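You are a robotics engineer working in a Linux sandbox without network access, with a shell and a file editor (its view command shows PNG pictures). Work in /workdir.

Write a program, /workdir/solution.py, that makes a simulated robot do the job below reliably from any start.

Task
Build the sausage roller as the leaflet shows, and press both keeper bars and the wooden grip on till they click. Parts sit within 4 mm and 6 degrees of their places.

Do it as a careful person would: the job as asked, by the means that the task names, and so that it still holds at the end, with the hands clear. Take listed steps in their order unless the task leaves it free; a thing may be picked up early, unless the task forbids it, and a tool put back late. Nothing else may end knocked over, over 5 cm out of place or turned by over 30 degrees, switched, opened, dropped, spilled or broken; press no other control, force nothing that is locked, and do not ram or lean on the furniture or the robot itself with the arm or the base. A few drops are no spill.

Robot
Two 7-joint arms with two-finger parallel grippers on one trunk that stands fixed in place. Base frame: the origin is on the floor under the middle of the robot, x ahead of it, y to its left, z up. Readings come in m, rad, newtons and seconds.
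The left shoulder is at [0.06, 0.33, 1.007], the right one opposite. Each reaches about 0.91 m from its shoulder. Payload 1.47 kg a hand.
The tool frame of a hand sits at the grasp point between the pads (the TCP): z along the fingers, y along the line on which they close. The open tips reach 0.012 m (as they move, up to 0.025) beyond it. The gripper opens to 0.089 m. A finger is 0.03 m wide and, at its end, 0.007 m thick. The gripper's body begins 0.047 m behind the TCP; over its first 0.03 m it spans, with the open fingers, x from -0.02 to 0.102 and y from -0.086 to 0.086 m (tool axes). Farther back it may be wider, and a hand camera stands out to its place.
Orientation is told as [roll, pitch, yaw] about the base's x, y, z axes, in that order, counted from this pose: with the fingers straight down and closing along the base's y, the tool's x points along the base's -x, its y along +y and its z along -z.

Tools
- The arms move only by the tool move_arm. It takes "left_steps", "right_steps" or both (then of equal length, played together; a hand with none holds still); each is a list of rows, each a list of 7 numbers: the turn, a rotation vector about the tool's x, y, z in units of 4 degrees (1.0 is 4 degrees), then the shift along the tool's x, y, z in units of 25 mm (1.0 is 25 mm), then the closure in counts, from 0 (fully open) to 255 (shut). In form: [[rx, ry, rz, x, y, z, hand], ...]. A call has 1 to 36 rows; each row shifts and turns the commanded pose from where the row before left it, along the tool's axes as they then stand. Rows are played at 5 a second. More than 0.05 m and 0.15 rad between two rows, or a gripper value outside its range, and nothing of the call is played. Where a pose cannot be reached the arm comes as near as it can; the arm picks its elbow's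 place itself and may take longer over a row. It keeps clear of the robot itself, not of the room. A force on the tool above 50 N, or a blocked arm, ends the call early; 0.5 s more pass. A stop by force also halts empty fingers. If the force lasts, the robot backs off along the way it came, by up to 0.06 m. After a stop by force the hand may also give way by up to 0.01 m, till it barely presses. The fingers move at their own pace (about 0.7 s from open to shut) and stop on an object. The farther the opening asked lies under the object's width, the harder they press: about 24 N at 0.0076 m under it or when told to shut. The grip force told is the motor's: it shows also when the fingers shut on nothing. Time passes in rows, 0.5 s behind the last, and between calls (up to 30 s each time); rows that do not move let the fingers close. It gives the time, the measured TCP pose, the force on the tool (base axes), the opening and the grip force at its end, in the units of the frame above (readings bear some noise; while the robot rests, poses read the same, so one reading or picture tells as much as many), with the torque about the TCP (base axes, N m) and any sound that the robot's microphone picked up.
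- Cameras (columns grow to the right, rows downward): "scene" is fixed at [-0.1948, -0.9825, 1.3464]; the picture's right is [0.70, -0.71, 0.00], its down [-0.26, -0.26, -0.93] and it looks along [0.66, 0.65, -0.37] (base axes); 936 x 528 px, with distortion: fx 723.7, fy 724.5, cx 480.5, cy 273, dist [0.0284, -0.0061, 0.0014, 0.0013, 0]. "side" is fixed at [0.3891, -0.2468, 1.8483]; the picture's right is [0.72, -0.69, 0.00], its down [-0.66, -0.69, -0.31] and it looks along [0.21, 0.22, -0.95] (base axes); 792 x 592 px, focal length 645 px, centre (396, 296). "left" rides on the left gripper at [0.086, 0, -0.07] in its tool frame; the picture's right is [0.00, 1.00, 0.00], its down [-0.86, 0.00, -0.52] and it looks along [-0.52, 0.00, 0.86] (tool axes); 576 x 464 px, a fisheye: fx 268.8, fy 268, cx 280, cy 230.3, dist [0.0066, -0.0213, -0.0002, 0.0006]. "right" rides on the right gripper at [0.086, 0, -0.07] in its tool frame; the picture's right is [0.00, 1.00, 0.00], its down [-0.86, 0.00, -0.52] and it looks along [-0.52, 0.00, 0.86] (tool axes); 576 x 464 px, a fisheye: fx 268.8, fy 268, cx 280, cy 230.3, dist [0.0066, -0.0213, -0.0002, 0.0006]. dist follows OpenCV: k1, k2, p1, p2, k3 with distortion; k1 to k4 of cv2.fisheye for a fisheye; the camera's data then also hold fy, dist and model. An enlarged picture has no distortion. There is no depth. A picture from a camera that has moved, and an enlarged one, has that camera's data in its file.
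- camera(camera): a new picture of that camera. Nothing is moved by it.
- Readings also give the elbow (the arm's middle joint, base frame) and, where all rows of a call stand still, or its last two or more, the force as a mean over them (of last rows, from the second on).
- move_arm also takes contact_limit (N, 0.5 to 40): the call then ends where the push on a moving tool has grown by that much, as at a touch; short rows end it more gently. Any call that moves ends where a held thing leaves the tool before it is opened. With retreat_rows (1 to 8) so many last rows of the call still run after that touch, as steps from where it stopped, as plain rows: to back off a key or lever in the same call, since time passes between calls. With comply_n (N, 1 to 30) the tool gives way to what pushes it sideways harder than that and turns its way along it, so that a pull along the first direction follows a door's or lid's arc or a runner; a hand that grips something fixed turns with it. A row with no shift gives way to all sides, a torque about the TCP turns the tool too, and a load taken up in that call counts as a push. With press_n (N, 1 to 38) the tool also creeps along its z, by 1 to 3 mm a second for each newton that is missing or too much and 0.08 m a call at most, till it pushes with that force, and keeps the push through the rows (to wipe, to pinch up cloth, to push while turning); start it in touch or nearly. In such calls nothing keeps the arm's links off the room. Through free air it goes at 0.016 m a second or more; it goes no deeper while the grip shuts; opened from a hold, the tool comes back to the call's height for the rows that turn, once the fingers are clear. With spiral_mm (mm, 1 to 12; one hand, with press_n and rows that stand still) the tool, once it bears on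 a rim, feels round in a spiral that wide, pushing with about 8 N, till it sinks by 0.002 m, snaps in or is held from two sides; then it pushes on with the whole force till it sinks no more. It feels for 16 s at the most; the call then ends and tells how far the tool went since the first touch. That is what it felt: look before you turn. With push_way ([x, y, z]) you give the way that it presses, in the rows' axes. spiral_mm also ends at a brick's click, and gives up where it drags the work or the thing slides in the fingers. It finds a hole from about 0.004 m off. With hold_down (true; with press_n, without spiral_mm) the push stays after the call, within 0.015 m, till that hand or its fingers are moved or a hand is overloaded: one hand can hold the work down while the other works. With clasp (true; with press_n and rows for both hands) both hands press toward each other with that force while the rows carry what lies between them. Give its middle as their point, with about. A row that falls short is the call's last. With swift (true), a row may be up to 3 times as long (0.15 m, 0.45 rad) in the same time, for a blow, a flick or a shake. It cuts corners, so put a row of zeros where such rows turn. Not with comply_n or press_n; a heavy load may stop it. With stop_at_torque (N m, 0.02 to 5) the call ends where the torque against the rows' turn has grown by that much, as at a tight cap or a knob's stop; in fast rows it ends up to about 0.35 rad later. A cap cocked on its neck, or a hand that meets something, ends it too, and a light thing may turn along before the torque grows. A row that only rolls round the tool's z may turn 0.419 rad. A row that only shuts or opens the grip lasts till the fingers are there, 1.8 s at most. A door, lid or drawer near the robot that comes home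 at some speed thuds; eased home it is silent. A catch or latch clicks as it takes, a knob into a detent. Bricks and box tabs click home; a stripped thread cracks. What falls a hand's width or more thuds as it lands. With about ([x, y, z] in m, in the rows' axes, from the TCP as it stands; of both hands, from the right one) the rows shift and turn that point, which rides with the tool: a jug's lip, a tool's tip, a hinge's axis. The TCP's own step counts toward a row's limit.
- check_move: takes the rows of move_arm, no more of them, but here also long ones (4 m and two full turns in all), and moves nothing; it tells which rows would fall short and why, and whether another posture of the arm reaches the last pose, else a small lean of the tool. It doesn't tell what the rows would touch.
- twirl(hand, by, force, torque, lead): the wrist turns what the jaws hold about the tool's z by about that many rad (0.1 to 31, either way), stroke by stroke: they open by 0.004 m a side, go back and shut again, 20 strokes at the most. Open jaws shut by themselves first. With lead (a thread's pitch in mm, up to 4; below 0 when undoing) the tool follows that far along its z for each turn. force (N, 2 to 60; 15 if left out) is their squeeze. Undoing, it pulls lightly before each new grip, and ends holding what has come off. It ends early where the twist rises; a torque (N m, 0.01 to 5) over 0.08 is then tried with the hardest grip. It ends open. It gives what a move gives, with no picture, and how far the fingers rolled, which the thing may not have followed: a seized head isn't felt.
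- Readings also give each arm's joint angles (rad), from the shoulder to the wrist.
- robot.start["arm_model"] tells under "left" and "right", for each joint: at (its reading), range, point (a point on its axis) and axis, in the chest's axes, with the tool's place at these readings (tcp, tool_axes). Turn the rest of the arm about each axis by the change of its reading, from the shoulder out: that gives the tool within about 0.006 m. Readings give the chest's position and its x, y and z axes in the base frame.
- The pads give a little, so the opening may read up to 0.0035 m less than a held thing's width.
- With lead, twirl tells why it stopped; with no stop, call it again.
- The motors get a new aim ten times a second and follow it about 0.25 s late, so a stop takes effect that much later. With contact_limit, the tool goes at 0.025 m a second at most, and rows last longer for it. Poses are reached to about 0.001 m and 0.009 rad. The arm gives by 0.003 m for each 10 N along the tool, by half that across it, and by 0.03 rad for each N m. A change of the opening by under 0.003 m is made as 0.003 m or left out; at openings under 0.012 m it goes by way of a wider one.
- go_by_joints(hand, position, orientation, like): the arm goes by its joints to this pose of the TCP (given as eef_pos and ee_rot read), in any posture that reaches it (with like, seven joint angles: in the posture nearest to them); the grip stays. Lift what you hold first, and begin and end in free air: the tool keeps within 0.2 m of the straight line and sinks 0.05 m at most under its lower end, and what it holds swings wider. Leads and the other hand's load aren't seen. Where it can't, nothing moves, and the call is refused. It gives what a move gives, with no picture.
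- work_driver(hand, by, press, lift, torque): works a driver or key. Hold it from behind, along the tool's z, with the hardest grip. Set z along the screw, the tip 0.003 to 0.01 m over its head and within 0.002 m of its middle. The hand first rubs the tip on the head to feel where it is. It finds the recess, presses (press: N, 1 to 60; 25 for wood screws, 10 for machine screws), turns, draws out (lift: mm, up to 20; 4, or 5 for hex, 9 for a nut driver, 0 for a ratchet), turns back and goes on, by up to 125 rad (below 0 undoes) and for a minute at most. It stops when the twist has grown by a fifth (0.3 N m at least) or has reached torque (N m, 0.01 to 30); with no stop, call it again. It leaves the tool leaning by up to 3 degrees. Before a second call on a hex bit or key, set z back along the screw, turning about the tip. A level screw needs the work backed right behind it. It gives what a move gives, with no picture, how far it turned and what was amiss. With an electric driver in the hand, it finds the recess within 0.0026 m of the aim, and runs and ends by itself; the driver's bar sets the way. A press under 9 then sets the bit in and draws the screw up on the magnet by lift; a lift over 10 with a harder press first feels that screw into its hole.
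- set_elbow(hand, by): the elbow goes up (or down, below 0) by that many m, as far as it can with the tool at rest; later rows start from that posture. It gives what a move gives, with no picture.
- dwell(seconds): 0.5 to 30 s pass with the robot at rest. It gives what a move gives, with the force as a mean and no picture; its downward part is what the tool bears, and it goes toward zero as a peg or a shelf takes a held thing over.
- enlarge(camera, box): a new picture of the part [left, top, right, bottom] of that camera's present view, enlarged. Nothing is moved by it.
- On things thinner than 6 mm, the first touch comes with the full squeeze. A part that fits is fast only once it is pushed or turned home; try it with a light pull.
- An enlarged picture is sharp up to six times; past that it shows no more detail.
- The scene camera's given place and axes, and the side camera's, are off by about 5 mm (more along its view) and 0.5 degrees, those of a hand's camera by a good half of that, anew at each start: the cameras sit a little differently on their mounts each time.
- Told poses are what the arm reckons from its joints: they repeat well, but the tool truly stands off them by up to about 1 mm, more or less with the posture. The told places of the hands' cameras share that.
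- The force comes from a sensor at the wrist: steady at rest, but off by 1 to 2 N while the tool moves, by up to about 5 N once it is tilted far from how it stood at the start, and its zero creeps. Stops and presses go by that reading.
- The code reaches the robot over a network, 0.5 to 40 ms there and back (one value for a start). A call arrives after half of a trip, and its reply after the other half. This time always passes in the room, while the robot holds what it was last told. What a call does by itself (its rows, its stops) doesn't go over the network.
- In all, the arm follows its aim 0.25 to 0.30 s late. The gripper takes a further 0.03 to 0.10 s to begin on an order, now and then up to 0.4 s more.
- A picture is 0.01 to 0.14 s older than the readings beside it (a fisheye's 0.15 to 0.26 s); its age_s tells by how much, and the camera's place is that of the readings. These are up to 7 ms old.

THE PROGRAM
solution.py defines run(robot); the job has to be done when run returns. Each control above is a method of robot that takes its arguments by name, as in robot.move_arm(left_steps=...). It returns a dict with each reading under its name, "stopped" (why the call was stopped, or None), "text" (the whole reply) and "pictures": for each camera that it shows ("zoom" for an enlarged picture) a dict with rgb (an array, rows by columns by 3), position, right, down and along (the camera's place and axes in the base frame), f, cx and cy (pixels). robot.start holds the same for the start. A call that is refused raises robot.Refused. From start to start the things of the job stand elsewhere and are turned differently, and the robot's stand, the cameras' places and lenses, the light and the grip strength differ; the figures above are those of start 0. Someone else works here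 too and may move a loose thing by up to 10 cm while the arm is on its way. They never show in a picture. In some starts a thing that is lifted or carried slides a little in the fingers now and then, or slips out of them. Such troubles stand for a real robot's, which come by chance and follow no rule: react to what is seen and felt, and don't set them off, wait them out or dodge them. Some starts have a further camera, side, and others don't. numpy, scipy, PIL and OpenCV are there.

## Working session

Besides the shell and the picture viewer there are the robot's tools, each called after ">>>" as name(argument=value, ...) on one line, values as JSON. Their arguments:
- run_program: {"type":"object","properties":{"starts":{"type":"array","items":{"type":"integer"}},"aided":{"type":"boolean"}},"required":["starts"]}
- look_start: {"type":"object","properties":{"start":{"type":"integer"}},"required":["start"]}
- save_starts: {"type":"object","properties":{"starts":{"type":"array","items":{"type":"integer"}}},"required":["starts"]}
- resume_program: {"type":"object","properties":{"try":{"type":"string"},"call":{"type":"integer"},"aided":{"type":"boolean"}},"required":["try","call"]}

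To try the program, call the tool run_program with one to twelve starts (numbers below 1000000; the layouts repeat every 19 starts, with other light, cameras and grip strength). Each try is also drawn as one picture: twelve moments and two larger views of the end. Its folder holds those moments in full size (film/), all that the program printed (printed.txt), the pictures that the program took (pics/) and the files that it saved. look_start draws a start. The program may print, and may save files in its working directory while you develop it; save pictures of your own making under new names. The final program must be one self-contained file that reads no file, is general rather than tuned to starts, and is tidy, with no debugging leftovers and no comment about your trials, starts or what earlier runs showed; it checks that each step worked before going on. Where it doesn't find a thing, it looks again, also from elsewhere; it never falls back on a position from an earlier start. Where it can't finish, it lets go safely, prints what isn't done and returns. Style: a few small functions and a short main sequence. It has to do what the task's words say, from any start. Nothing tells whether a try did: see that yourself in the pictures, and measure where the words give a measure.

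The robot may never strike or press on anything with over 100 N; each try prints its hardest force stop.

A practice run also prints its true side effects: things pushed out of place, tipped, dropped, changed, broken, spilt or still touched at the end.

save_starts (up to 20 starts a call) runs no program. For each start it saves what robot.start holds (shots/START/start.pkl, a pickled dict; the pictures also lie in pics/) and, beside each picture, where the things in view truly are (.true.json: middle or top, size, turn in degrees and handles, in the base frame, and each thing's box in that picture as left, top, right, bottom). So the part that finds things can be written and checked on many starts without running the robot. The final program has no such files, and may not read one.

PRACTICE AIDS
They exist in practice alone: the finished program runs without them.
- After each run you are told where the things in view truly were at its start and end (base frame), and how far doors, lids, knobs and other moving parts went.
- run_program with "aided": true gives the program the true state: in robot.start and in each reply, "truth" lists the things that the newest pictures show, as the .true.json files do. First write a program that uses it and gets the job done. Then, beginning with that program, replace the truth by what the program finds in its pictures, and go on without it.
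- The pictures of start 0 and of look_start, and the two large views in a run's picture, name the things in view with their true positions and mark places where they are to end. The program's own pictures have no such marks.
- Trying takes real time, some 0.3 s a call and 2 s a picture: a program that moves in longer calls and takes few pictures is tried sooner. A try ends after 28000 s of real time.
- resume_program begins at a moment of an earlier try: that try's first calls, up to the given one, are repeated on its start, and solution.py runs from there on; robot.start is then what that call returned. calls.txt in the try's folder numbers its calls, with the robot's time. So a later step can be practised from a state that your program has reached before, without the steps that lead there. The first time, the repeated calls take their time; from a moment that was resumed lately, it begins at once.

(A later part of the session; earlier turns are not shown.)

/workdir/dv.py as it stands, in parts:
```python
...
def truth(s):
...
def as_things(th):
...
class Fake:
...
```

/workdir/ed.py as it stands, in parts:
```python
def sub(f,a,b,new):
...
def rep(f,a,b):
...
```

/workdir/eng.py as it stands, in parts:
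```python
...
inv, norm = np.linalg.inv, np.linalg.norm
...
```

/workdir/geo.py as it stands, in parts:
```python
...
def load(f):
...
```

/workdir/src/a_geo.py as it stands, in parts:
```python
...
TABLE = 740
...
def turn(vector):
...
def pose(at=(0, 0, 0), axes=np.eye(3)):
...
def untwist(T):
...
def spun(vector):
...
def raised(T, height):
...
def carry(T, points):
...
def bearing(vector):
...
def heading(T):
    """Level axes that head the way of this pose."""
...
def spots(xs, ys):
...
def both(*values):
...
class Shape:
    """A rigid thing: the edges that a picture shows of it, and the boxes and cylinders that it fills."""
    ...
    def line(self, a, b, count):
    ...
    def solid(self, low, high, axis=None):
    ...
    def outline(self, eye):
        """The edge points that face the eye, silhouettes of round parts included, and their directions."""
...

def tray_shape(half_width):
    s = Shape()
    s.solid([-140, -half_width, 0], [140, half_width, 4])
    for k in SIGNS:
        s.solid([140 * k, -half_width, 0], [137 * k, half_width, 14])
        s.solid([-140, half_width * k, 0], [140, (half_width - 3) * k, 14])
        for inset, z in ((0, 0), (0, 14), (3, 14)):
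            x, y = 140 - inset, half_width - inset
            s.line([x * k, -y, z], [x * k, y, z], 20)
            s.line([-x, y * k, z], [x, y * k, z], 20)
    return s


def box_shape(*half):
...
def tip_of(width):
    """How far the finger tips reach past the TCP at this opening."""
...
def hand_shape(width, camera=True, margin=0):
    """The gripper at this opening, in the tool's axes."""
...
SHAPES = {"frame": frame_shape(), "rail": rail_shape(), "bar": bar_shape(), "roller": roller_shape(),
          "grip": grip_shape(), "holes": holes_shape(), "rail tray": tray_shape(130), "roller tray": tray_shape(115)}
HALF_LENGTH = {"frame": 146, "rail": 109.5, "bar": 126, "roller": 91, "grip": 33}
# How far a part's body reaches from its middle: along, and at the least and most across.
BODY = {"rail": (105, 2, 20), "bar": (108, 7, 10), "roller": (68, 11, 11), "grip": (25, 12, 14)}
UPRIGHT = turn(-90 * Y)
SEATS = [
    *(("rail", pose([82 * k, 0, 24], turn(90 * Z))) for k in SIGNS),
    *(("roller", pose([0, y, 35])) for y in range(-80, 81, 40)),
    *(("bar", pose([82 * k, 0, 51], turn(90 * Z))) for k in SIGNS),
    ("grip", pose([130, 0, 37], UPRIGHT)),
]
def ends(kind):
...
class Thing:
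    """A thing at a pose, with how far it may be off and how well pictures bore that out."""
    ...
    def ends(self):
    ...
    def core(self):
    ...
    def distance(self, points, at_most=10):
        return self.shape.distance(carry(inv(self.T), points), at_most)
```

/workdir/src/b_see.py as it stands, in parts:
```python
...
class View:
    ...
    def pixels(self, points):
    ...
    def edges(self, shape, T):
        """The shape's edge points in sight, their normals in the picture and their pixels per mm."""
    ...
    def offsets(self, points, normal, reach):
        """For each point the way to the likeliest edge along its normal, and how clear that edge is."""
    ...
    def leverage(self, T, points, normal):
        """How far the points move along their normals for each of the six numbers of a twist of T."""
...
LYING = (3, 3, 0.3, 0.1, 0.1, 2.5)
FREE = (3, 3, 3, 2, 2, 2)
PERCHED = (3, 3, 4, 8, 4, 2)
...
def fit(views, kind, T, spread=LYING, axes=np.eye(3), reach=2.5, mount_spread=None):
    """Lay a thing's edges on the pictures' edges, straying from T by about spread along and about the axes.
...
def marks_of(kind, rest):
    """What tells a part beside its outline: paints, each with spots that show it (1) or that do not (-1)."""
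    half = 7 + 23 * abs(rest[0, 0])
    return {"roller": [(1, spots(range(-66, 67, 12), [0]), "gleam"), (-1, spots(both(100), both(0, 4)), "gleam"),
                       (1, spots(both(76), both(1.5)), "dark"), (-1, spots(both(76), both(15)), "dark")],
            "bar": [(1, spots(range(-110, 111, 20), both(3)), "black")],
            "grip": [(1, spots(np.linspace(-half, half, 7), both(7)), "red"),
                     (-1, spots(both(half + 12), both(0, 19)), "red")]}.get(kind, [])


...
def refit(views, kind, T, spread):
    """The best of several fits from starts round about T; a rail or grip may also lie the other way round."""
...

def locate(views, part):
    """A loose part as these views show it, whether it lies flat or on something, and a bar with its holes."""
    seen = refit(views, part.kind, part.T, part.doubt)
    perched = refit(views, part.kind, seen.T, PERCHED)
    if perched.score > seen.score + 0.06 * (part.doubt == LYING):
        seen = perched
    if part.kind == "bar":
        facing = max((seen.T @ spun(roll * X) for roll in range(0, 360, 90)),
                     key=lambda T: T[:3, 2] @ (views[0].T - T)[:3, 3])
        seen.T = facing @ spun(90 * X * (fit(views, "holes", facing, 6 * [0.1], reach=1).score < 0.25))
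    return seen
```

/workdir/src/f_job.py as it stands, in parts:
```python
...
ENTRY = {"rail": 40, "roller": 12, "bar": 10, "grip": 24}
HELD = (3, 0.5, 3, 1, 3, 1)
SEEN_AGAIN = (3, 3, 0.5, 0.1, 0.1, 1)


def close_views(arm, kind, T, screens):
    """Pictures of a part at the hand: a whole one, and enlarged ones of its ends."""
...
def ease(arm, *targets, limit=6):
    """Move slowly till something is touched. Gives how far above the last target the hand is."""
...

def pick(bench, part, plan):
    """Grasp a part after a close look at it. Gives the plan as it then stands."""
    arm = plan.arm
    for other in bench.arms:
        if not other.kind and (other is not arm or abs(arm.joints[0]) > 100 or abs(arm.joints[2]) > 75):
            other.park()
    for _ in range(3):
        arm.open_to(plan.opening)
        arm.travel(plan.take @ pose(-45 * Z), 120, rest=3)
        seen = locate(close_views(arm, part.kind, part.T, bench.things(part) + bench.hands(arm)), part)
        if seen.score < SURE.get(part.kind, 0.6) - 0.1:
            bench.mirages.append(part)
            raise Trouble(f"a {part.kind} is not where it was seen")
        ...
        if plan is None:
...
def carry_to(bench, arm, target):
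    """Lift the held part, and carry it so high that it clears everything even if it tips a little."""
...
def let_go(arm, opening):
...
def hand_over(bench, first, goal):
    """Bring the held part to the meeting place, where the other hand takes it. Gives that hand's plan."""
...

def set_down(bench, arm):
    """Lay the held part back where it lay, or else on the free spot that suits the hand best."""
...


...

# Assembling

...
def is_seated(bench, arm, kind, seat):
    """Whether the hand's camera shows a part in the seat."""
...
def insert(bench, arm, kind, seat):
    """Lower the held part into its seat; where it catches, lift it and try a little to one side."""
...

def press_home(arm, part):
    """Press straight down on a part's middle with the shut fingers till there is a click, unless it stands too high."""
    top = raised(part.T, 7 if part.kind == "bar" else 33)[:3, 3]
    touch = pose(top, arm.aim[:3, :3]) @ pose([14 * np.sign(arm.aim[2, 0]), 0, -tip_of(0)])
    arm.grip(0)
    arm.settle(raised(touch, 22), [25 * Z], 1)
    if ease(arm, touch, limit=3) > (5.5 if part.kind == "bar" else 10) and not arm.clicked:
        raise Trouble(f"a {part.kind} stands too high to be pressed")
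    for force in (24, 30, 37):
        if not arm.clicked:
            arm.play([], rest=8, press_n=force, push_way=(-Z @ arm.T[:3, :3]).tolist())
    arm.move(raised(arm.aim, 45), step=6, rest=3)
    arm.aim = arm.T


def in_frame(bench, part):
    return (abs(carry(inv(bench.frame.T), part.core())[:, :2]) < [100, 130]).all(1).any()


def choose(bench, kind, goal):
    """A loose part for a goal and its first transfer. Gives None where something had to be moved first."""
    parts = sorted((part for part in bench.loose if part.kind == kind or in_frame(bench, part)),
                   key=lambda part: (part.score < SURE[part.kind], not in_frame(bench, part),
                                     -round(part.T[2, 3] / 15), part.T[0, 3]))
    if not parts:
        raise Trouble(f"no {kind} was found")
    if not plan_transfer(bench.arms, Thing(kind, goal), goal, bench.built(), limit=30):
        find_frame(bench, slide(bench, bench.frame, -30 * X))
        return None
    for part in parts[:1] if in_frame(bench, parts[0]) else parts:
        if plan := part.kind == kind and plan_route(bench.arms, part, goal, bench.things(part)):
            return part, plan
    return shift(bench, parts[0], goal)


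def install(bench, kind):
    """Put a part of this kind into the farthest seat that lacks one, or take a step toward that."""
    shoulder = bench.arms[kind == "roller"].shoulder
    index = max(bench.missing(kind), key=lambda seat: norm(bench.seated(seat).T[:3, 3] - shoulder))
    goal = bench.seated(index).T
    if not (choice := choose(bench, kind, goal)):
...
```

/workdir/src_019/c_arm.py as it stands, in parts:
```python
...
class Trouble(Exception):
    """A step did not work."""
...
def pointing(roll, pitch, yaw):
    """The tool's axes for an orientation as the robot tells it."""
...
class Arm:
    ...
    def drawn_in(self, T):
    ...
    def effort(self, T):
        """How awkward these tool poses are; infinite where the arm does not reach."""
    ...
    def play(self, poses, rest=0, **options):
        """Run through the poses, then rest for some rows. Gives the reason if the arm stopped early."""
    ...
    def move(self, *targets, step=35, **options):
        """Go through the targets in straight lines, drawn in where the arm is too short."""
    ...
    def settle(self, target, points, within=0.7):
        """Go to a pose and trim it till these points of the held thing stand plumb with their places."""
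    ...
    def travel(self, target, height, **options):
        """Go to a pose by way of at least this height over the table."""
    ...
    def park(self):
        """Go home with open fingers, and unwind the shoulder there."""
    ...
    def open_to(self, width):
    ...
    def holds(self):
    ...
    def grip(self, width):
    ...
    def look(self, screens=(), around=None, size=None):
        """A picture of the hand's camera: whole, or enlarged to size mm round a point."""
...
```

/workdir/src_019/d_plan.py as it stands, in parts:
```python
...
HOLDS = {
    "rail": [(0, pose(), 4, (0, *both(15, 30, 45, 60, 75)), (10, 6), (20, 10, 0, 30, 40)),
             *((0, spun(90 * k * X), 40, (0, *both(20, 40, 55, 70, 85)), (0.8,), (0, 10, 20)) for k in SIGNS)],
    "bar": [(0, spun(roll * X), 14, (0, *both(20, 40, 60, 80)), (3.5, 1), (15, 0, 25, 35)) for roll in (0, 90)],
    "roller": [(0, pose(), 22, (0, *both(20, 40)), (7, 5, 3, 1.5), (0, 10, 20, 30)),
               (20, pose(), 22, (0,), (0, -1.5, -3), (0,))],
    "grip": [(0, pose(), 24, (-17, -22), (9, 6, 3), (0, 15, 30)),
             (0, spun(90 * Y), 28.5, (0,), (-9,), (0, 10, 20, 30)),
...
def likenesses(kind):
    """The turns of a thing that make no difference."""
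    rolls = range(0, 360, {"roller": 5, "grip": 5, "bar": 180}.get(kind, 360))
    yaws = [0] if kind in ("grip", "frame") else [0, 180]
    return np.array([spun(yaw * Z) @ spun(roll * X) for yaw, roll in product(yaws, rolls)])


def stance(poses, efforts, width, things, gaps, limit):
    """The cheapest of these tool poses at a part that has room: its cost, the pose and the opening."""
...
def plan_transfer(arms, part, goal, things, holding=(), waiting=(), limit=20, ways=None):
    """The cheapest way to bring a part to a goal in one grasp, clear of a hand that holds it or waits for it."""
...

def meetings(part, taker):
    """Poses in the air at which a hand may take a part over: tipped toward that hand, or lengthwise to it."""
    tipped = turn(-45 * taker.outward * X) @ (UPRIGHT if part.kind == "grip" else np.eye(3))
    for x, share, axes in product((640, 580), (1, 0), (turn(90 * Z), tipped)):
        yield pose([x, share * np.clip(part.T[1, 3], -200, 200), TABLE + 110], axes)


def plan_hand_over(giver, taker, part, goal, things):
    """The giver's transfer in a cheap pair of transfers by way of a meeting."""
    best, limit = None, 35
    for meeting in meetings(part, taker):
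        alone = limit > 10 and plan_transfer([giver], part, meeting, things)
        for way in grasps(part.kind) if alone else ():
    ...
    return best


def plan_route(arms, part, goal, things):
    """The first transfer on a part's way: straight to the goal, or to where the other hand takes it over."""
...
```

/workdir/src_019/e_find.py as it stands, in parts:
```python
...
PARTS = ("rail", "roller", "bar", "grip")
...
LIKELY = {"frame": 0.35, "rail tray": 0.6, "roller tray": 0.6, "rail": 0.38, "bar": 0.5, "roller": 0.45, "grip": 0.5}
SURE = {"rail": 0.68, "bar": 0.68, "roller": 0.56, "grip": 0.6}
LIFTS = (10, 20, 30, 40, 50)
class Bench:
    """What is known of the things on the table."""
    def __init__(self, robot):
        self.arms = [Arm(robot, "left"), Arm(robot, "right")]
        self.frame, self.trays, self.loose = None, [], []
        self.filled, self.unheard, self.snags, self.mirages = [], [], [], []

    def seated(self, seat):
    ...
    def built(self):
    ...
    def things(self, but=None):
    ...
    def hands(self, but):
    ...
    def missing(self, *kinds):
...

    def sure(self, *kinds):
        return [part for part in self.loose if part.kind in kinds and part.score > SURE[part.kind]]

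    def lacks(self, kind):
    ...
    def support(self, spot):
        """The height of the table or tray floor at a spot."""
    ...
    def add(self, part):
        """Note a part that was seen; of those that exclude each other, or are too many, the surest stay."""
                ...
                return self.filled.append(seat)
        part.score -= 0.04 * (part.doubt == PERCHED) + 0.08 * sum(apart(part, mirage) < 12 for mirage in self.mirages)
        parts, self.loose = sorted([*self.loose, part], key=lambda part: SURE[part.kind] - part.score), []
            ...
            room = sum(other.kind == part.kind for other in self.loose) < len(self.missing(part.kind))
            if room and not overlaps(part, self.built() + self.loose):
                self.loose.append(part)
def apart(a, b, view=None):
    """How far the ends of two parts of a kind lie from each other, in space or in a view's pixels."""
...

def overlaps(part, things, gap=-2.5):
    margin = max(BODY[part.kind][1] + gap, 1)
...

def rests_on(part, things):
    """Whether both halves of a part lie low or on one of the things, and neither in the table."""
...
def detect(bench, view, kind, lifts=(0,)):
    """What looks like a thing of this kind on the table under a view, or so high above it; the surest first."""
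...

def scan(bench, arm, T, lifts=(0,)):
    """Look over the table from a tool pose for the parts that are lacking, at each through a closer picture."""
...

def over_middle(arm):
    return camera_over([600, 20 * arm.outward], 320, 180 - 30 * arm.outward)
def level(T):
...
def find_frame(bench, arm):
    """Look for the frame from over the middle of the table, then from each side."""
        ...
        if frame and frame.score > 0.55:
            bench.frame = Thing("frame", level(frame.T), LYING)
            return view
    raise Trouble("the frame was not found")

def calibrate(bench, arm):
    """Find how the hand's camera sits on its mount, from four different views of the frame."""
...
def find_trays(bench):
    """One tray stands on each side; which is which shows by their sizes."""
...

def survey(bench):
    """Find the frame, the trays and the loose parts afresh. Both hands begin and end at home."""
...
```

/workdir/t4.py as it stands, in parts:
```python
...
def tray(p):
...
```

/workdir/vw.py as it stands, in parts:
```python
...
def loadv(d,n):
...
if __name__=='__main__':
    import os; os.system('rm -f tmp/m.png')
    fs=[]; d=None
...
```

```bash
cd /workdir && cp -r src src_020 && cat > p.py <<'EOF'
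from ed import *
# ---- seeing
sub('src/b_see.py','def locate(views, part):',None,'''def tipped(part, eye, share):
    """Another pose that looks much the same from the eye: one end of the part is nearer, the other farther."""
    rays = (part.ends() - eye) * [[1 - share], [1 + share]]
    rays *= 2 * HALF_LENGTH[part.kind] / norm(rays[1] - rays[0])
    swing = Rotation.align_vectors([rays[1] - rays[0]], [part.T[:3, 0]])[0].as_matrix()
    return pose(eye + rays.mean(0), swing @ part.T[:3, :3])


def evidence(views, part):
    """How well the views bear a part out: its edges along and across both have to show, and most of it."""
    clear, across = [], []
    for view in views:
        points, normal, scale = view.edges(part.shape, part.T)
        if len(points):
            clear += [*view.offsets(points, normal, np.maximum(0.7 * scale, 2))[1]]
            across += [*(abs(view.leverage(part.T, points, normal)[:, 0]) > 0.5 * scale)]
    shares = np.bincount(np.int8(across), clear, 2) / np.maximum(np.bincount(np.int8(across), minlength=2), 1)
    whole = len(part.shape.outline(carry(inv(part.T), views[0].T[:3, 3]))[0])
    return np.sqrt(shares.prod()) * min(len(clear) / whole + 0.45, 1)


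def locate(views, part, things):
    """A loose part as these views show it, whether it lies flat or on one of the things, and a bar with its holes."""
    kind, eye = part.kind, views[0].T[:3, 3]
    seen = refit(views, kind, part.T, part.doubt)
    tips = [fit(views, kind, tipped(seen, eye, share), PERCHED, heading(seen.T)) for share in (0, *both(0.05, 0.1))]
    perched = refit(views, kind, max(tips, key=lambda thing: thing.score).T, PERCHED)
    if kind != "frame" and perched.score > seen.score + 0.06 * (part.doubt == LYING and not overlaps(seen, things)):
        seen = perched
    if kind == "bar" and part.doubt != FREE:
        facing = max((seen.T @ spun(roll * X) for roll in range(0, 360, 90)), key=lambda T: T[:3, 2] @ (eye - T[:3, 3]))
        holes = fit(views, "holes", facing, 6 * [0.1], reach=1).score > 0.25
        seen.T = max((facing @ spun(roll * X) for roll in ((0, 180) if holes else both(90))),
                     key=lambda T: T[:3, 2] @ part.T[:3, 2])
    seen.score = evidence(views, seen)
    return seen


''')
sub('src/e_find.py','def overlaps(','def rests_on','')
rep('src/a_geo.py','''        return self.shape.distance(carry(inv(self.T), points), at_most)
''','''        return self.shape.distance(carry(inv(self.T), points), at_most)


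def overlaps(part, things, gap=-2.5):
    margin = max(BODY[part.kind][1] + gap, 1)
    return any(thing.distance(part.core(), margin) < margin for thing in things)
''')
# ---- planning
sub('src/d_plan.py','    "rail": [(0, pose(), 4,','    "roller": [','''    "rail": [(0, pose(), 4, (0, *both(15, 30, 45, 60, 75)), (10, 6), (20, 10, 0, 30, 40)),
             *((0, spun(roll * X), 40, (0, *both(20, 40, 55, 70, 85)), (0.8,), (0, 10, 20)) for roll in both(90)),
             *((7, spun(roll * X), 39.5, (0, *both(40, 70)), (5.5,), (0, 10)) for roll in both(75, 105)),
             *((9, spun(roll * X), 36.5, (0, *both(40, 70)), (10,), (0, 10)) for roll in both(60, 120))],
    "bar": [(0, spun(roll * X), 14, (0, *both(20, 40, 60, 80)), (3.5, 1), (15, 0, 25, 35)) for roll in (0, 90, 180)],
''')
rep('src/d_plan.py','''    rolls = range(0, 360, {"roller": 5, "grip": 5, "bar": 180}.get(kind, 360))
''','''    rolls = range(0, 360, 5) if kind in ("roller", "grip") else [0]
''')
rep('src/d_plan.py','''    tipped = turn(-45 * taker.outward * X) @ (UPRIGHT if part.kind == "grip" else np.eye(3))
    for x, share, axes in product((640, 580), (1, 0), (turn(90 * Z), tipped)):
        yield pose([x, share * np.clip(part.T[1, 3], -200, 200), TABLE + 110], axes)
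''','''    toward = turn(-45 * taker.outward * X) @ (UPRIGHT if part.kind == "grip" else np.eye(3))
    for x, share, axes in product((640, 580), (1, 0), (turn(90 * Z), toward)):
        yield pose([x, share * np.clip(part.T[1, 3], -200, 200), TABLE + 110], axes @ turn(roll * X))
''')
rep('src/d_plan.py','def meetings(part, taker):','def meetings(part, taker, roll):')
rep('src/d_plan.py','''    for meeting in meetings(part, taker):
''','''    for meeting in meetings(part, taker, np.degrees(np.arcsin(goal[2, 1]))):
''')
# ---- finding
rep('src/e_find.py','SURE = {"rail": 0.68, "bar": 0.68, "roller": 0.56, "grip": 0.6}','SURE = {"frame": 0.6, "rail": 0.62, "bar": 0.82, "roller": 0.57, "grip": 0.62}')
rep('src/e_find.py','''        self.frame, self.trays, self.loose = None, [], []
        self.filled, self.unheard, self.snags, self.mirages = [], [], [], []
''','''        self.frame, self.surveyed, self.drawn_near = None, False, False
        self.trays, self.loose, self.filled, self.snags, self.tried = [], [], [], [], []
''')
rep('src/e_find.py','''    def sure(self''','''    def due(self):
        """The kind of part that the leaflet asks for next."""
        return SEATS[self.missing(*PARTS)[0]][0]

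    def sure(self''')
rep('src/e_find.py','0.08 * sum(apart(part, mirage) < 12 for mirage in self.mirages)','0.07 * sum(apart(part, other) < 12 for other in self.tried)')
rep('src/e_find.py','0.04 * (part.doubt == PERCHED)','0.03 * (part.doubt == PERCHED)')
rep('src/e_find.py','if room and not overlaps(part, self.built() + self.loose):','if room and not clashes(part, self.built() + self.loose):')
rep('src/e_find.py','def rests_on(','''def clashes(part, things, gap=-2.5):
    """Whether a part cannot be where it seems to be; the grip may, for it goes over a peg."""
    return part.kind != "grip" and overlaps(part, things, gap)


def rests_on(''')
sub('src/e_find.py','def scan(','def over_middle','''def scan(bench, arm, T, kinds, lifts):
    """Look over the table from a tool pose for the parts that are lacking, at each through a closer picture."""
    arm.travel(T, 150, rest=3)
    view = arm.look(bench.built())
    for kind in filter(bench.lacks, kinds):
        tried = []
        for part in detect(bench, view, kind, lifts):
            known = bench.built() + bench.sure(*PARTS)
            if bench.lacks(kind) and len(tried) < 4 + len(bench.missing(kind)) and not clashes(part, known, -6):
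                if all(apart(part, other, view) > 9 for other in known + tried):
                    tried.append(part)
                    closer = arm.look(known, part.T[:3, 3], 2.2 * HALF_LENGTH[kind] + 40)
                    part = locate([closer], part, known + bench.trays + bench.snags)
                    if part.score > SURE[kind] - 0.15 and rests_on(part, bench.things()):
                        bench.add(part)


''')
rep('src/e_find.py','''            bench.frame = Thing("frame", level(frame.T), LYING)
            return view
''','''            bench.frame = Thing("frame", level(frame.T), LYING)
            return view
''')
sub('src/e_find.py','def survey(',None,'''def review_rollers(bench, arm):
    """Till a bar keeps them down, a falling part may knock rollers out of their notches."""
    for seat in bench.filled[:]:
        if SEATS[seat][0] == "roller" and len(bench.missing("bar")) == 2:
            roller = bench.seated(seat)
            view = arm.look(bench.built()[:3], roller.T[:3, 3], 230)
            if evidence([view], fit([view], "roller", roller.T, 6 * [0.6])) < 0.5:
                bench.filled.remove(seat)


def survey(bench):
    """Find the frame, the trays and the loose parts afresh, and hunt for those that are due if any are lacking."""
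    left, right = bench.arms
    for arm in bench.arms:
        if not arm.calibrated:
            calibrate(bench, arm)
    find_trays(bench)
    find_frame(bench, left)
    review_rollers(bench, left)
    bench.loose, due = [], [bench.due()]
    first = [(left, left.home), (right, right.home), (left, over_middle(left))]
    others = [(right, pose([60, -80, 0]) @ over_middle(right)), (left, pose([60, 130, 0]) @ over_middle(left)),
              *((arm, pose([40, 180 * arm.outward, 0]) @ arm.home) for arm in bench.arms)]
    for places, kinds, lifts in ((first, PARTS, [0]), (first[::-1], due, LIFTS), (others, due, [0, *LIFTS])):
        for arm, T in places:
            if any(map(bench.lacks, kinds)):
                bench.arms[arm is left].park()
                scan(bench, arm, arm.drawn_in(T), kinds, lifts)
    if not bench.tried:
        bench.snags = [Thing("holder", rail.T @ pose([x, 0, -11]), shape=box_shape(6, 6, 9))
                       for rail in bench.sure("rail") for x in both(71) if rail.T[2, 2] > 0.95]
    for arm in bench.arms:
        arm.park()
    bench.surveyed = True


''')
# ---- handling
rep('src/f_job.py','''SEEN_AGAIN = (3, 3, 0.5, 0.1, 0.1, 1)
''','''SEEN_AGAIN = (3, 3, 0.5, 0.1, 0.1, 1)
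LAID = {"rail": [pose(20 * Z), pose(2 * Z, turn(90 * X))], "bar": [pose(7 * Z, turn(k * X)) for k in (0, 90, 180)],
        "roller": [pose(11 * Z)], "grip": [pose(13.3 * Z), pose(33 * Z, UPRIGHT)]}
''')
sub('src/f_job.py','def pick(','    arm.open_to(plan.opening)\n    arm.settle','''def make_way(bench, arm):
    """Send the other hand home unless it holds something, and this one too if its joints are wound up."""
    for other in bench.arms:
        if not other.kind and (other is not arm or abs(arm.joints[0]) > 100 or abs(arm.joints[2]) > 75):
            other.park()


def pick(bench, part, plan):
    """Grasp a part after a close look at it. Gives the plan as it then stands."""
    arm, others = plan.arm, bench.things(part)
    make_way(bench, arm)
    for _ in range(3):
        arm.open_to(plan.opening)
        arm.travel(plan.take @ pose(-45 * Z), 120, rest=3)
        seen = locate(close_views(arm, part.kind, part.T, others + bench.hands(arm)), part, others)
        if seen.score < SURE[part.kind] - 0.15:
            raise Trouble(f"a {part.kind} is not where it was seen")
        part.T, part.doubt, before = seen.T, seen.doubt, plan.take
        plan = plan_transfer([arm], part, plan.goal, others, bench.hands(arm), plan.waiting, plan.cost + 12)
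        if plan is None:
            raise (Trouble if any(arm.kind for arm in bench.arms) else NewPlan)(f"a {part.kind} cannot be grasped")
        if norm(untwist(inv(before) @ plan.take)) < 20:
            break
''')
sub('src/f_job.py','def set_down(','# Assembling','''def fetch(bench, part, plan, goal):
    """Take a part, by way of the other hand if the plan says so. Gives the plan of the hand that then has it."""
    plan = pick(bench, part, plan)
    return plan if plan.goal is goal else hand_over(bench, plan, goal)


def best_place(bench, arm, places, lift, avoided):
    """Of these places for the held part the best that has room: its cost, the tool's pose and the opening."""
    kind, best = arm.kind, (40, None, None)
    for place in places:
        tools = raised(place, lift) @ likenesses(kind) @ inv(arm.held)
        efforts = arm.effort(tools)
        if efforts.min() < best[0] and not overlaps(Thing(kind, place), avoided, BODY[kind][2] - BODY[kind][1] + 8):
            option = stance(tools, efforts, arm.width, bench.things(), (8, 4, 2.5), best[0])
            best = option if option[1] is None else (option[0], raised(option[1], -lift), option[2])
    return best


def places_for(bench, arm):
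    """Where the held part may be laid, the best first: back where it lay, or on a free spot, turned any way."""
    taken = bench.built() + bench.loose + bench.snags
    free = [[x, y, bench.support([x, y])] for x, y in spots((640, 600, 680, 720), np.arange(150, 500, 25) * arm.outward)]
    for lift in (5, 15, 50):
        options = [best_place(bench, arm, [pose(spot, turn(yaw * Z)) @ rest for spot in free], lift, taken)
                   for yaw, rest in product(range(0, 360, 45), LAID[arm.kind])]
        options = [best_place(bench, arm, arm.origin, lift, []), *sorted(options, key=lambda option: option[0])]
        if options := [(T, opening) for _, T, opening in options if T is not None]:
            return options
    raise Trouble(f"there is no place for a {arm.kind}")


def set_down(bench, arm, goal=None):
    """Lay the held part down, if possible so that it can go from there to its goal."""
    kind, options = arm.kind, places_for(bench, arm)
    T, opening = next((option for option in options[:8] if goal is None
                       or plan_route(bench.arms, Thing(kind, option[0] @ arm.held), goal, bench.things())), options[0])
    carry_to(bench, arm, raised(T, 30))
    ease(arm, raised(T, -3), limit=4)
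    let_go(arm, opening)
    bench.loose.append(Thing(kind, T @ arm.held, LYING))


def tips_on(spot, axes):
    """The tool pose that sets the lowest corner of the shut fingers on a spot."""
    return pose(spot, axes) @ pose([14 * np.sign(axes[2, 0].round(2)), 0, -tip_of(0)])


def bear_down(arm, force, way=0 * X):
    """Press straight down with this force, at a standstill or while going some way."""
    arm.move(pose(way) @ arm.aim, step=2.5, rest=7, press_n=force, push_way=(-Z @ arm.T[:3, :3]).tolist())


def back_off(arm):
    arm.move(raised(arm.aim, 45), step=6, rest=3)
    arm.aim = arm.T


def drag(bench, part, way):
    """Draw a part along under the tips of the shut fingers."""
    top = raised(part.T, BODY[part.kind][1] + 3)[:3, 3]
    poses = np.array([tips_on(top, pointing(0, lean, yaw)) for lean, yaw in product((0, 20, 40), range(0, 360, 20))])
    (_, T, _), arm = min(((stance(poses, arm.effort(poses), 0, bench.things(part), (2.5,), 40), arm)
                          for arm in bench.arms), key=lambda option: option[0][0])
    if T is None:
        raise Trouble(f"a {part.kind} is out of reach")
    make_way(bench, arm)
    arm.open_to(0)
    arm.travel(raised(T, 30), 120, rest=3)
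    ease(arm, raised(T, -7), limit=3)
    bear_down(arm, 5, way)
    back_off(arm)


def slide(bench, thing, way):
    """Slide a thing some way, in a pinch if there is room for one."""
    if plan := plan_transfer(bench.arms, thing, thing.T, bench.things(thing), limit=45):
        arm = pick(bench, thing, plan).arm
        arm.kind = None
        arm.move(pose(way + Z) @ arm.aim, step=2.5, contact_limit=20, rest=2)
        let_go(arm, arm.width + 5)
    elif thing.kind in PARTS:
        drag(bench, thing, way)
    bench.surveyed = False


def way_out(bench, part):
    """The way to slide a part so that it can be grasped; if none shows, toward the robot."""
    kind, others, best = part.kind, bench.things(part), (40, -30 * X)
    for yaw in range(0, 360, 45):
        way = heading(part.T) @ turn(yaw * Z) @ X
        room = next((d for d in range(3, 90, 3) if overlaps(Thing(kind, pose(d * way) @ part.T), others, -1.5)), 90)
        for distance in range(14, min(room - BODY[kind][2] + BODY[kind][1], 60), 14):
            moved = Thing(kind, pose(distance * way) @ part.T)
            if plan := plan_transfer(bench.arms, moved, moved.T, others, limit=best[0] - distance / 20):
                best = plan.cost + distance / 20, distance * way
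    return best[1]


def shift(bench, part, goal):
    """Move a part that cannot go to its goal from where it lies: turn it on its side, lay it elsewhere or slide it."""
    ends_up = [part.T @ spun(90 * X)] * int(part.kind == "bar" and part.T[2, 2] < -0.7) + [part.T]
    for target in ends_up:
        if plan := (plan_transfer if target is part.T else plan_route)(bench.arms, part, target, bench.things(part)):
            arm = fetch(bench, part, plan, target).arm
            arm.origin = []
            return set_down(bench, arm, goal)
    slide(bench, part, way_out(bench, part))


''')
sub('src/f_job.py','def press_home(',None,'''def press_home(arm, part):
    """Press straight down on a part's middle with the shut fingers till there is a click, unless it stands too high."""
    touch = tips_on(raised(part.T, 7 if part.kind == "bar" else 33)[:3, 3], arm.aim[:3, :3])
    arm.grip(0)
    arm.settle(raised(touch, 22), [25 * Z], 1)
    if ease(arm, touch, limit=3) > (5.5 if part.kind == "bar" else 10) and not arm.clicked:
        raise Trouble(f"a {part.kind} stands too high to be pressed")
    for force in (24, 30, 37):
        if not arm.clicked:
            bear_down(arm, force)
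    back_off(arm)


def in_frame(bench, part):
    return (abs(carry(inv(bench.frame.T), part.core())[:, :2]) < [100, 130]).all(1).any()


def choose(bench, kind, goal):
    """A loose part for a goal and its first transfer. Gives None where something had to be moved first."""
    parts = sorted((part for part in bench.loose if part.kind == kind or in_frame(bench, part)),
                   key=lambda part: (part.score < SURE[part.kind], not in_frame(bench, part),
                                     -round(part.T[2, 3] / 15), part.T[0, 3]))
    if not parts:
        raise Trouble(f"no {kind} was found")
    awkward = 2.5 if kind in ("rail", "bar") and not bench.drawn_near else 30
    if not plan_transfer(bench.arms, Thing(kind, goal), goal, bench.built(), limit=awkward):
        bench.drawn_near = True
        return slide(bench, bench.frame, -30 * X)
    for part in parts[:1] if in_frame(bench, parts[0]) else parts:
        if plan := part.kind == kind and plan_route(bench.arms, part, goal, bench.things(part)):
            bench.tried.append(part)
            return part, plan
    bench.tried.append(parts[0])
    return shift(bench, parts[0], goal if parts[0].kind == kind else None)


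def install(bench, kind):
    """Put a part of this kind into the farthest seat that lacks one, or take a step toward that."""
    shoulder = bench.arms[kind == "roller"].shoulder
    index = max(bench.missing(kind), key=lambda seat: norm(bench.seated(seat).T[:3, 3] - shoulder))
    goal = bench.seated(index).T
    if not (choice := choose(bench, kind, goal)):
        return
    plan = fetch(bench, *choice, goal)
    arm, options = plan.arm, goal @ likenesses(kind)
    seat = inv(bench.frame.T) @ options[np.argmin(norm((options - plan.give @ arm.held)[:, :3, :3], axis=(1, 2)))]
    carry_to(bench, arm, raised(plan.give, ENTRY[kind] + 14))
    arm.clicked = False
    insert(bench, arm, kind, seat)
    let_go(arm, plan.release)
    if not is_seated(bench, arm, kind, seat):
        raise Trouble(f"a {kind} did not stay in its seat")
    if kind in ("bar", "grip"):
        press_home(arm, bench.seated(index))
        if not arm.clicked:  # A bar looks the same upside down, but clicks only one way up.
            return bench.loose.append(Thing(kind, bench.seated(index).T @ spun(180 * X * (kind == "bar")), LYING))
    bench.filled.append(index)


def withdraw(bench):
    """Set down whatever is held, and bring both hands home."""
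    for arm in sorted(bench.arms, key=lambda arm: bool(arm.kind)):
        arm.play([], rest=1)
        if arm.kind and arm.holds():
            set_down(bench, arm)
        elif arm.T[2, 3] < TABLE + 150:
            let_go(arm, arm.width + 8)
        arm.kind = None
        arm.park()


def run(robot):
    bench, stages = Bench(robot), []
    while bench.missing(*PARTS) and stages.count(len(bench.filled)) < 12:
        stages.append(len(bench.filled))
        try:
            if not bench.surveyed:
                withdraw(bench)
                survey(bench)
            with suppress(NewPlan):
                install(bench, bench.due())
        except (Trouble, robot.Refused) as trouble:
            print(f"Looking again: {trouble}")
            bench.surveyed = False
    for _ in range(3):
        with suppress(Trouble, robot.Refused):
            withdraw(bench)
            break
    todo = ", ".join(SEATS[seat][0] for seat in bench.missing(*PARTS))
    print(f"Not fitted: {todo}." if todo else "The sausage roller is built.")
''')
EOF
python p.py && ./build.sh final && awk 'length>120{print FILENAME": "FNR}' src/*.py
```

```text
1419 solution.py
src/f_job.py: 114
```

```bash
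cd /workdir && export OMP_NUM_THREADS=1 && cat > p.py <<'EOF'
from ed import *
sub('src/d_plan.py','def meetings(','def plan_hand_over','''def meetings(part, taker, goal):
    """Poses in the air at which a hand may take a part over: lengthwise to it, or with the goal's top toward it."""
    top_up = UPRIGHT if part.kind == "grip" else turn(-90 * taker.outward * round(goal[2, 1]) * X)
    for x, share, axes in product((640, 580), (1, 0), (turn(90 * Z), turn(-45 * taker.outward * X))):
        yield pose([x, share * np.clip(part.T[1, 3], -200, 200), TABLE + 110], axes @ top_up)


''')
rep('src/d_plan.py','meetings(part, taker, np.degrees(np.arcsin(goal[2, 1])))','meetings(part, taker, goal)')
sub('src/f_job.py','def shift(','# Assembling','''def shift(bench, part, goal):
    """Move a part that cannot go to its goal from where it lies: turn it on its side, lay it elsewhere or slide it."""
    others, upside_down = bench.things(part), part.kind == "bar" and part.T[2, 2] < -0.7
    if upside_down and (plan := plan_route(bench.arms, part, ON_ITS_SIDE, others)):
        arm = fetch(bench, part, plan, ON_ITS_SIDE).arm
    elif plan := plan_transfer(bench.arms, part, part.T, others):
        arm = pick(bench, part, plan).arm
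    else:
        return slide(bench, part, way_out(bench, part))
    arm.origin = []
    set_down(bench, arm, goal)


''')
rep('src/f_job.py','''pose(33 * Z, UPRIGHT)]}
''','''pose(33 * Z, UPRIGHT)]}
ON_ITS_SIDE = pose([600, 0, TABLE + 110], turn(90 * Z) @ turn(90 * X))
''')
rep('src/f_job.py','''    free = [[x, y, bench.support([x, y])] for x, y in spots((640, 600, 680, 720), np.arange(150, 500, 25) * arm.outward)]
''','''    grid = spots((640, 600, 680, 720), np.arange(150, 500, 25) * arm.outward)
    free = [[*spot, bench.support(spot)] for spot in grid]
''')
sub('src/b_see.py','    clear, across = [], []','def locate','''    clear, across = [0], [False]
    for view in views:
        points, normal, scale = view.edges(part.shape, part.T)
        if len(points):
            clear += [*view.offsets(points, normal, np.maximum(0.7 * scale, 2))[1]]
            across += [*(abs(view.leverage(part.T, points, normal)[:, 0]) > 0.5 * scale)]
    shares = (np.bincount(across, clear, 2) + np.mean(clear)) / (np.bincount(across, minlength=2) + 1)
    whole = len(part.shape.outline(carry(inv(part.T), views[0].T[:3, 3]))[0])
    return np.sqrt(shares.prod()) * min(len(clear) / whole + 0.45, 1)


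''')
EOF
python p.py && ./build.sh final && cat t28.py && cat > t31.py <<'EOF'
# offline: bar flip planning in all layouts
from dv import *
for s in map(int,sys.argv[1:]):
    th=as_things(truth(s)); b=Bench(Fake(s)); b.frame=[t for t in th if t.kind=='frame'][0]; b.trays=[t for t in th if 'tray' in t.kind]
    for a in b.arms: a.T=a.aim=a.home
    b.snags=[Thing("holder", rail.T @ pose([x, 0, -11]), shape=box_shape(6, 6, 9)) for rail in th if rail.kind=='rail' for x in both(71)]
    for seat in (7,8):
        t0=time.time()
        b.filled=list(range(7))+[7]*(seat==8); goal=b.seated(seat).T; part=Thing('bar',goal@spun(180*X),LYING)
        b.loose=[t for t in th if t.kind=='grip']+[t for t in th if t.kind=='bar'][:8-seat]+[part]
        r0=plan_route(b.arms,part,goal,b.things(part)); t1=time.time()
        p=plan_route(b.arms,part,ON_ITS_SIDE,b.things(part)); msg='%d seat%d direct %s side %s'%(s,seat,bool(r0),p and '%s %.1f'%(p.arm.side,p.cost))
        if p:
            b.loose.remove(part); taker=b.arms[p.arm is b.arms[0]]; held=Thing('bar',p.give@inv(p.take)@part.T)
            q=plan_transfer([taker],held,ON_ITS_SIDE,b.things(),[Thing('hand',p.give,shape=hand_shape(14))],limit=30); msg+=' taker %s'%(q and '%.1f'%q.cost)
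            if q:
                taker.kind,taker.held,taker.origin,taker.width='bar',inv(q.take)@held.T,[],12; t2=time.time()
                o=places_for(b,taker); t3=time.time()
                for i,(T,w) in enumerate(o[:8]):
                    r=plan_route(b.arms,Thing('bar',T@taker.held),goal,b.things())
                    if r: break
                P=T@taker.held; msg+=' places %d (%.0fs) #%d at %s yaw %.0f ztop %.1f route %s'%(len(o),t3-t2,i,P[:3,3].round(),bearing(P[:3,0]),P[2,2],r and '%.1f'%r.cost); taker.kind=None
        print(msg,'cpu %.0f %.0f'%(t1-t0,time.time()-t1),flush=True)
EOF
(timeout 550 python t31.py 0 2 4 6 8 10 12 14 16 18 > tmp/a.txt 2>&1 &  timeout 550 python t31.py 1 3 5 7 9 11 13 15 17 > tmp/b.txt 2>&1; wait); cat tmp/a.txt tmp/b.txt
```

```text
1423 solution.py
from dv import *
for s in range(19):
    th=as_things(truth(s)); F=[t for t in th if t.kind=='frame'][0]; b=Bench(Fake(s)); row=[]
    trays=[t for t in th if 'tray' in t.kind]
    for dx in (0,-30):
        b.frame=Thing('frame',pose(dx*X)@F.T); c=[]
        for i in range(10):
            b.filled=list(range(i)); g=b.seated(i); p=plan_transfer(b.arms,g,g.T,b.built(),limit=40); c.append(p.cost if p else 99)
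        row.append('%4.0f %4.0f %4.0f %4.0f'%(max(c[:2]),max(c[2:7]),max(c[7:9]),c[9]))
    print(s,'%.0f %4.0f %4.0f'%(*F.T[:2,3],bearing(F.T[:,0])),'|',' | '.join(row),'near %.0f'%carry(F.T,[[x,y,0] for x,y in spots(both(95),both(128))+[(146,0)]])[:,0].min(),'tray %.0f'%min([t.T[0,3]-140 for t in trays]+[999]))
0 seat7 direct False side left 6.9 taker 5.1 places 4 (1s) #0 at [ 720. -325.  751.] yaw 0 ztop 0.0 route 8.8 cpu 1 16
0 seat8 direct False side left 7.0 taker 5.0 places 4 (1s) #0 at [ 720. -325.  751.] yaw 0 ztop 0.0 route 8.8 cpu 1 16
2 seat7 direct False side left 6.9 taker 5.1 places 7 (0s) #0 at [ 720. -325.  747.] yaw 0 ztop 0.0 route 8.8 cpu 1 15
2 seat8 direct False side left 7.1 taker 5.0 places 7 (0s) #0 at [ 720. -325.  747.] yaw 0 ztop 0.0 route 8.8 cpu 1 15
4 seat7 direct False side left 7.0 taker 5.1 places 7 (0s) #0 at [ 720. -325.  747.] yaw -0 ztop 0.0 route 8.8 cpu 1 16
4 seat8 direct False side left 7.1 taker 5.0 places 7 (0s) #0 at [ 720. -325.  747.] yaw -0 ztop 0.0 route 8.8 cpu 1 14
6 seat7 direct False side left 6.9 taker 5.1 places 7 (0s) #0 at [ 720. -325.  747.] yaw -0 ztop 0.0 route 8.8 cpu 1 18
6 seat8 direct False side left 7.1 taker 5.0 places 7 (1s) #0 at [ 720. -325.  747.] yaw -0 ztop 0.0 route 8.8 cpu 1 18
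8 seat7 direct False side left 7.2 taker 5.0 places 7 (1s) #0 at [ 720. -325.  751.] yaw 180 ztop 0.0 route 8.8 cpu 1 17
8 seat8 direct False side left 7.0 taker 5.1 places 7 (1s) #0 at [ 720. -325.  751.] yaw 180 ztop 0.0 route 8.8 cpu 1 16
10 seat7 direct False side right 9.1 taker 4.7 places 6 (1s) #0 at [600. 175. 751.] yaw 135 ztop 0.0 route 10.0 cpu 0 8
10 seat8 direct False side left 7.4 taker 5.0 places 7 (1s) #0 at [ 720. -325.  747.] yaw 0 ztop 0.0 route 8.8 cpu 1 22
12 seat7 direct False side left 7.0 taker 5.1 places 7 (1s) #0 at [ 720. -325.  747.] yaw -0 ztop 0.0 route 8.8 cpu 1 22
12 seat8 direct False side left 7.6 taker 5.0 places 7 (1s) #0 at [ 720. -325.  747.] yaw -0 ztop 0.0 route 7.9 cpu 1 15
14 seat7 direct False side left 7.1 taker 5.0 places 7 (1s) #0 at [ 720. -325.  747.] yaw 180 ztop 0.0 route 8.8 cpu 1 14
14 seat8 direct False side left 7.0 taker 5.1 places 7 (1s) #0 at [ 720. -325.  747.] yaw 180 ztop 0.0 route 8.8 cpu 1 19
16 seat7 direct False side left 7.1 taker 5.1 places 7 (1s) #0 at [ 720. -350.  751.] yaw 0 ztop 0.0 route 8.8 cpu 1 22
16 seat8 direct False side left 8.3 taker 5.0 places 7 (1s) #0 at [ 720. -350.  751.] yaw 0 ztop 0.0 route 8.9 cpu 1 17
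18 seat7 direct False side left 6.9 taker 5.1 places 6 (1s) #0 at [ 720. -325.  751.] yaw -0 ztop 0.0 route 8.8 cpu 1 18
18 seat8 direct False side left 7.1 taker 5.0 places 6 (1s) #0 at [ 720. -325.  751.] yaw -0 ztop 0.0 route 8.8 cpu 1 17
1 seat7 direct False side left 7.3 taker 5.1 places 7 (1s) #0 at [ 720. -325.  747.] yaw 180 ztop 0.0 route 8.8 cpu 1 16
1 seat8 direct False side left 7.3 taker 5.1 places 7 (1s) #0 at [ 720. -325.  747.] yaw 180 ztop 0.0 route 8.8 cpu 1 16
3 seat7 direct False side left 7.2 taker 5.1 places 7 (1s) #0 at [ 720. -325.  747.] yaw 180 ztop 0.0 route 8.8 cpu 1 15
3 seat8 direct False side left 7.3 taker 5.1 places 7 (1s) #0 at [ 720. -325.  747.] yaw 180 ztop 0.0 route 8.8 cpu 1 13
5 seat7 direct False side left 7.1 taker 5.0 places 7 (1s) #0 at [ 720. -325.  747.] yaw 180 ztop 0.0 route 8.8 cpu 1 13
5 seat8 direct False side left 7.0 taker 5.1 places 7 (1s) #0 at [ 720. -325.  747.] yaw 180 ztop 0.0 route 8.8 cpu 1 15
7 seat7 direct False side left 7.3 taker 5.1 places 6 (1s) #0 at [ 720. -325.  751.] yaw 180 ztop 0.0 route 8.8 cpu 1 17
7 seat8 direct False side left 7.3 taker 5.1 places 6 (1s) #0 at [ 720. -325.  751.] yaw 180 ztop 0.0 route 8.8 cpu 1 18
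9 seat7 direct False side left 7.0 taker 5.1 places 7 (1s) #0 at [ 720. -325.  751.] yaw 0 ztop 0.0 route 8.8 cpu 1 19
9 seat8 direct False side left 7.1 taker 5.0 places 7 (1s) #0 at [ 720. -325.  751.] yaw 0 ztop 0.0 route 8.8 cpu 1 15
11 seat7 direct False side left 6.9 taker 5.1 places 7 (1s) #0 at [ 720. -325.  747.] yaw 0 ztop 0.0 route 8.8 cpu 1 18
11 seat8 direct False side left 7.1 taker 5.0 places 7 (1s) #0 at [ 720. -325.  747.] yaw 0 ztop 0.0 route 8.8 cpu 1 19
13 seat7 direct False side left 7.1 taker 5.0 places 7 (1s) #0 at [ 720. -325.  747.] yaw 180 ztop 0.0 route 8.8 cpu 1 16
13 seat8 direct False side left 7.0 taker 5.1 places 7 (1s) #0 at [ 720. -325.  747.] yaw 180 ztop 0.0 route 8.8 cpu 1 19
15 seat7 direct False side left 7.0 taker 5.1 places 5 (1s) #0 at [ 720. -325.  751.] yaw -0 ztop 0.0 route 8.8 cpu 1 18
15 seat8 direct False side left 7.1 taker 5.0 places 5 (1s) #0 at [ 720. -325.  751.] yaw -0 ztop 0.0 route 8.8 cpu 1 19
17 seat7 direct False side left 7.0 taker 5.1 places 7 (1s) #0 at [ 720. -325.  747.] yaw -0 ztop 0.0 route 8.8 cpu 1 21
17 seat8 direct False side left 7.1 taker 5.0 places 7 (1s) #0 at [ 720. -325.  747.] yaw -0 ztop 0.0 route 8.8 cpu 1 18
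```

```bash
cd /workdir && export OMP_NUM_THREADS=1 && cat > t32.py <<'EOF'
from vw import *
d='runs/020_start30'; v=loadv(d,1217); s=pickle.load(open(sorted(glob.glob(d+'/state1*.pkl'))[-1],'rb')) 
T=[T for k,T in s['trays'] if k=='roller tray'][0]
T=fit([v],'roller tray',T).T
xs,ys=np.meshgrid(np.arange(-150,150,.4),np.arange(-125,125,.4))
out=[]
for z in (4,):
    P=carry(T,np.stack([xs,ys,0*xs+z],-1)); im=cv2.remap(v.data['rgb'][:,:,::-1].copy(),v.pixels(P).astype('f'),None,1)
    for y in range(-120,121,20): cv2.putText(im,str(y),(0,int((y+125)/.4)+4),0,.4,(0,255,0)); cv2.line(im,(30,int((y+125)/.4)),(45,int((y+125)/.4)),(0,255,0))
    out.append(im)
print(carry(inv(T),v.T[:3,3]))
cv2.imwrite('tmp/m.png',np.hstack(out))
EOF
python t32.py
```

```text
[ 47.79 107.31 336.66]
```

View /workdir/tmp/m.png

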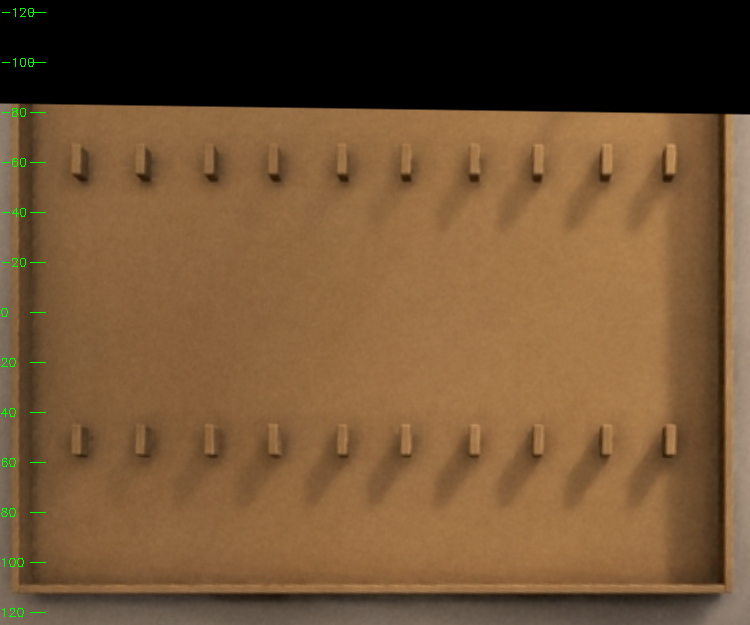

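```bash
cd /workdir && export OMP_NUM_THREADS=1 && cat > p.py <<'EOF'
from ed import *
rep('src/a_geo.py','''def tray_shape(half_width):
    s = Shape()
    s.solid([-140, -half_width, 0], [140, half_width, 4])
''','''def tray_shape(half_width, blocks=()):
    s = Shape()
    s.solid([-140, -half_width, 0], [140, half_width, 4])
    for x, y in blocks:
        s.solid([x - 2, y - 6, 4], [x + 2, y + 6, 12])
''')
rep('src/a_geo.py','''"rail tray": tray_shape(130), "roller tray": tray_shape(115)}''','''"rail tray": tray_shape(130),
          "roller tray": tray_shape(115, spots(range(-117, 118, 26), both(56)))}''')
rep('src/f_job.py','''        efforts = arm.effort(tools)
        if efforts.min() < best[0] and not overlaps(Thing(kind, place), avoided, BODY[kind][2] - BODY[kind][1] + 8):
            option = stance(tools, efforts, arm.width, bench.things(), (8, 4, 2.5), best[0])
''','''        efforts = arm.effort(tools)
        if efforts.min() < best[0] and not overlaps(Thing(kind, place), avoided, BODY[kind][2] - BODY[kind][1] + 8):
            efforts += 6 * overlaps(Thing(kind, raised(place, 4)), bench.trays, 3)
            option = stance(tools, efforts, arm.width, bench.things(), (8, 4, 2.5), best[0])
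''')
rep('src/f_job.py','''    free = [[*spot, bench.support(spot)] for spot in grid]
''','''    floors = [*(pose([*spot, bench.support(spot)]) for spot in grid),
              *(tray.T @ pose([0, y, 4]) for tray in bench.trays for y in range(-100, 101, 25))]
''')
rep('src/f_job.py','[pose(spot, turn(yaw * Z)) @ rest for spot in free]','[floor @ spun(yaw * Z) @ rest for floor in floors]')
EOF
python p.py && ./build.sh final && (timeout 550 python t31.py 0 2 10 16 > tmp/a.txt 2>&1 &  timeout 550 python t31.py 1 3 5 9 > tmp/b.txt 2>&1; wait); cat tmp/a.txt tmp/b.txt
```

```text
1428 solution.py
Traceback (most recent call last):
  File "/workdir/t31.py", line 18, in <module>
    o=places_for(b,taker); t3=time.time()
  File "<string>", line 1178, in places_for
dv.Trouble: there is no place for a bar
1 seat7 direct False side left 7.3 taker 5.1 places 7 (1s) #0 at [ 720. -325.  747.] yaw 180 ztop 0.0 route 8.8 cpu 1 20
1 seat8 direct False side left 7.3 taker 5.1 places 7 (1s) #0 at [ 720. -325.  747.] yaw 180 ztop 0.0 route 8.8 cpu 1 18
3 seat7 direct False side left 7.2 taker 5.1 places 7 (1s) #0 at [ 720. -325.  747.] yaw 180 ztop 0.0 route 8.8 cpu 1 18
3 seat8 direct False side left 7.3 taker 5.1 places 7 (1s) #0 at [ 720. -325.  747.] yaw 180 ztop 0.0 route 8.8 cpu 1 16
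5 seat7 direct False side left 7.1 taker 5.0 places 7 (1s) #0 at [ 720. -325.  747.] yaw 180 ztop 0.0 route 8.8 cpu 1 16
5 seat8 direct False side left 7.0 taker 5.1 places 7 (1s) #0 at [ 720. -325.  747.] yaw 180 ztop 0.0 route 8.8 cpu 1 18
Traceback (most recent call last):
  File "/workdir/t31.py", line 18, in <module>
    o=places_for(b,taker); t3=time.time()
  File "<string>", line 1178, in places_for
dv.Trouble: there is no place for a bar
```

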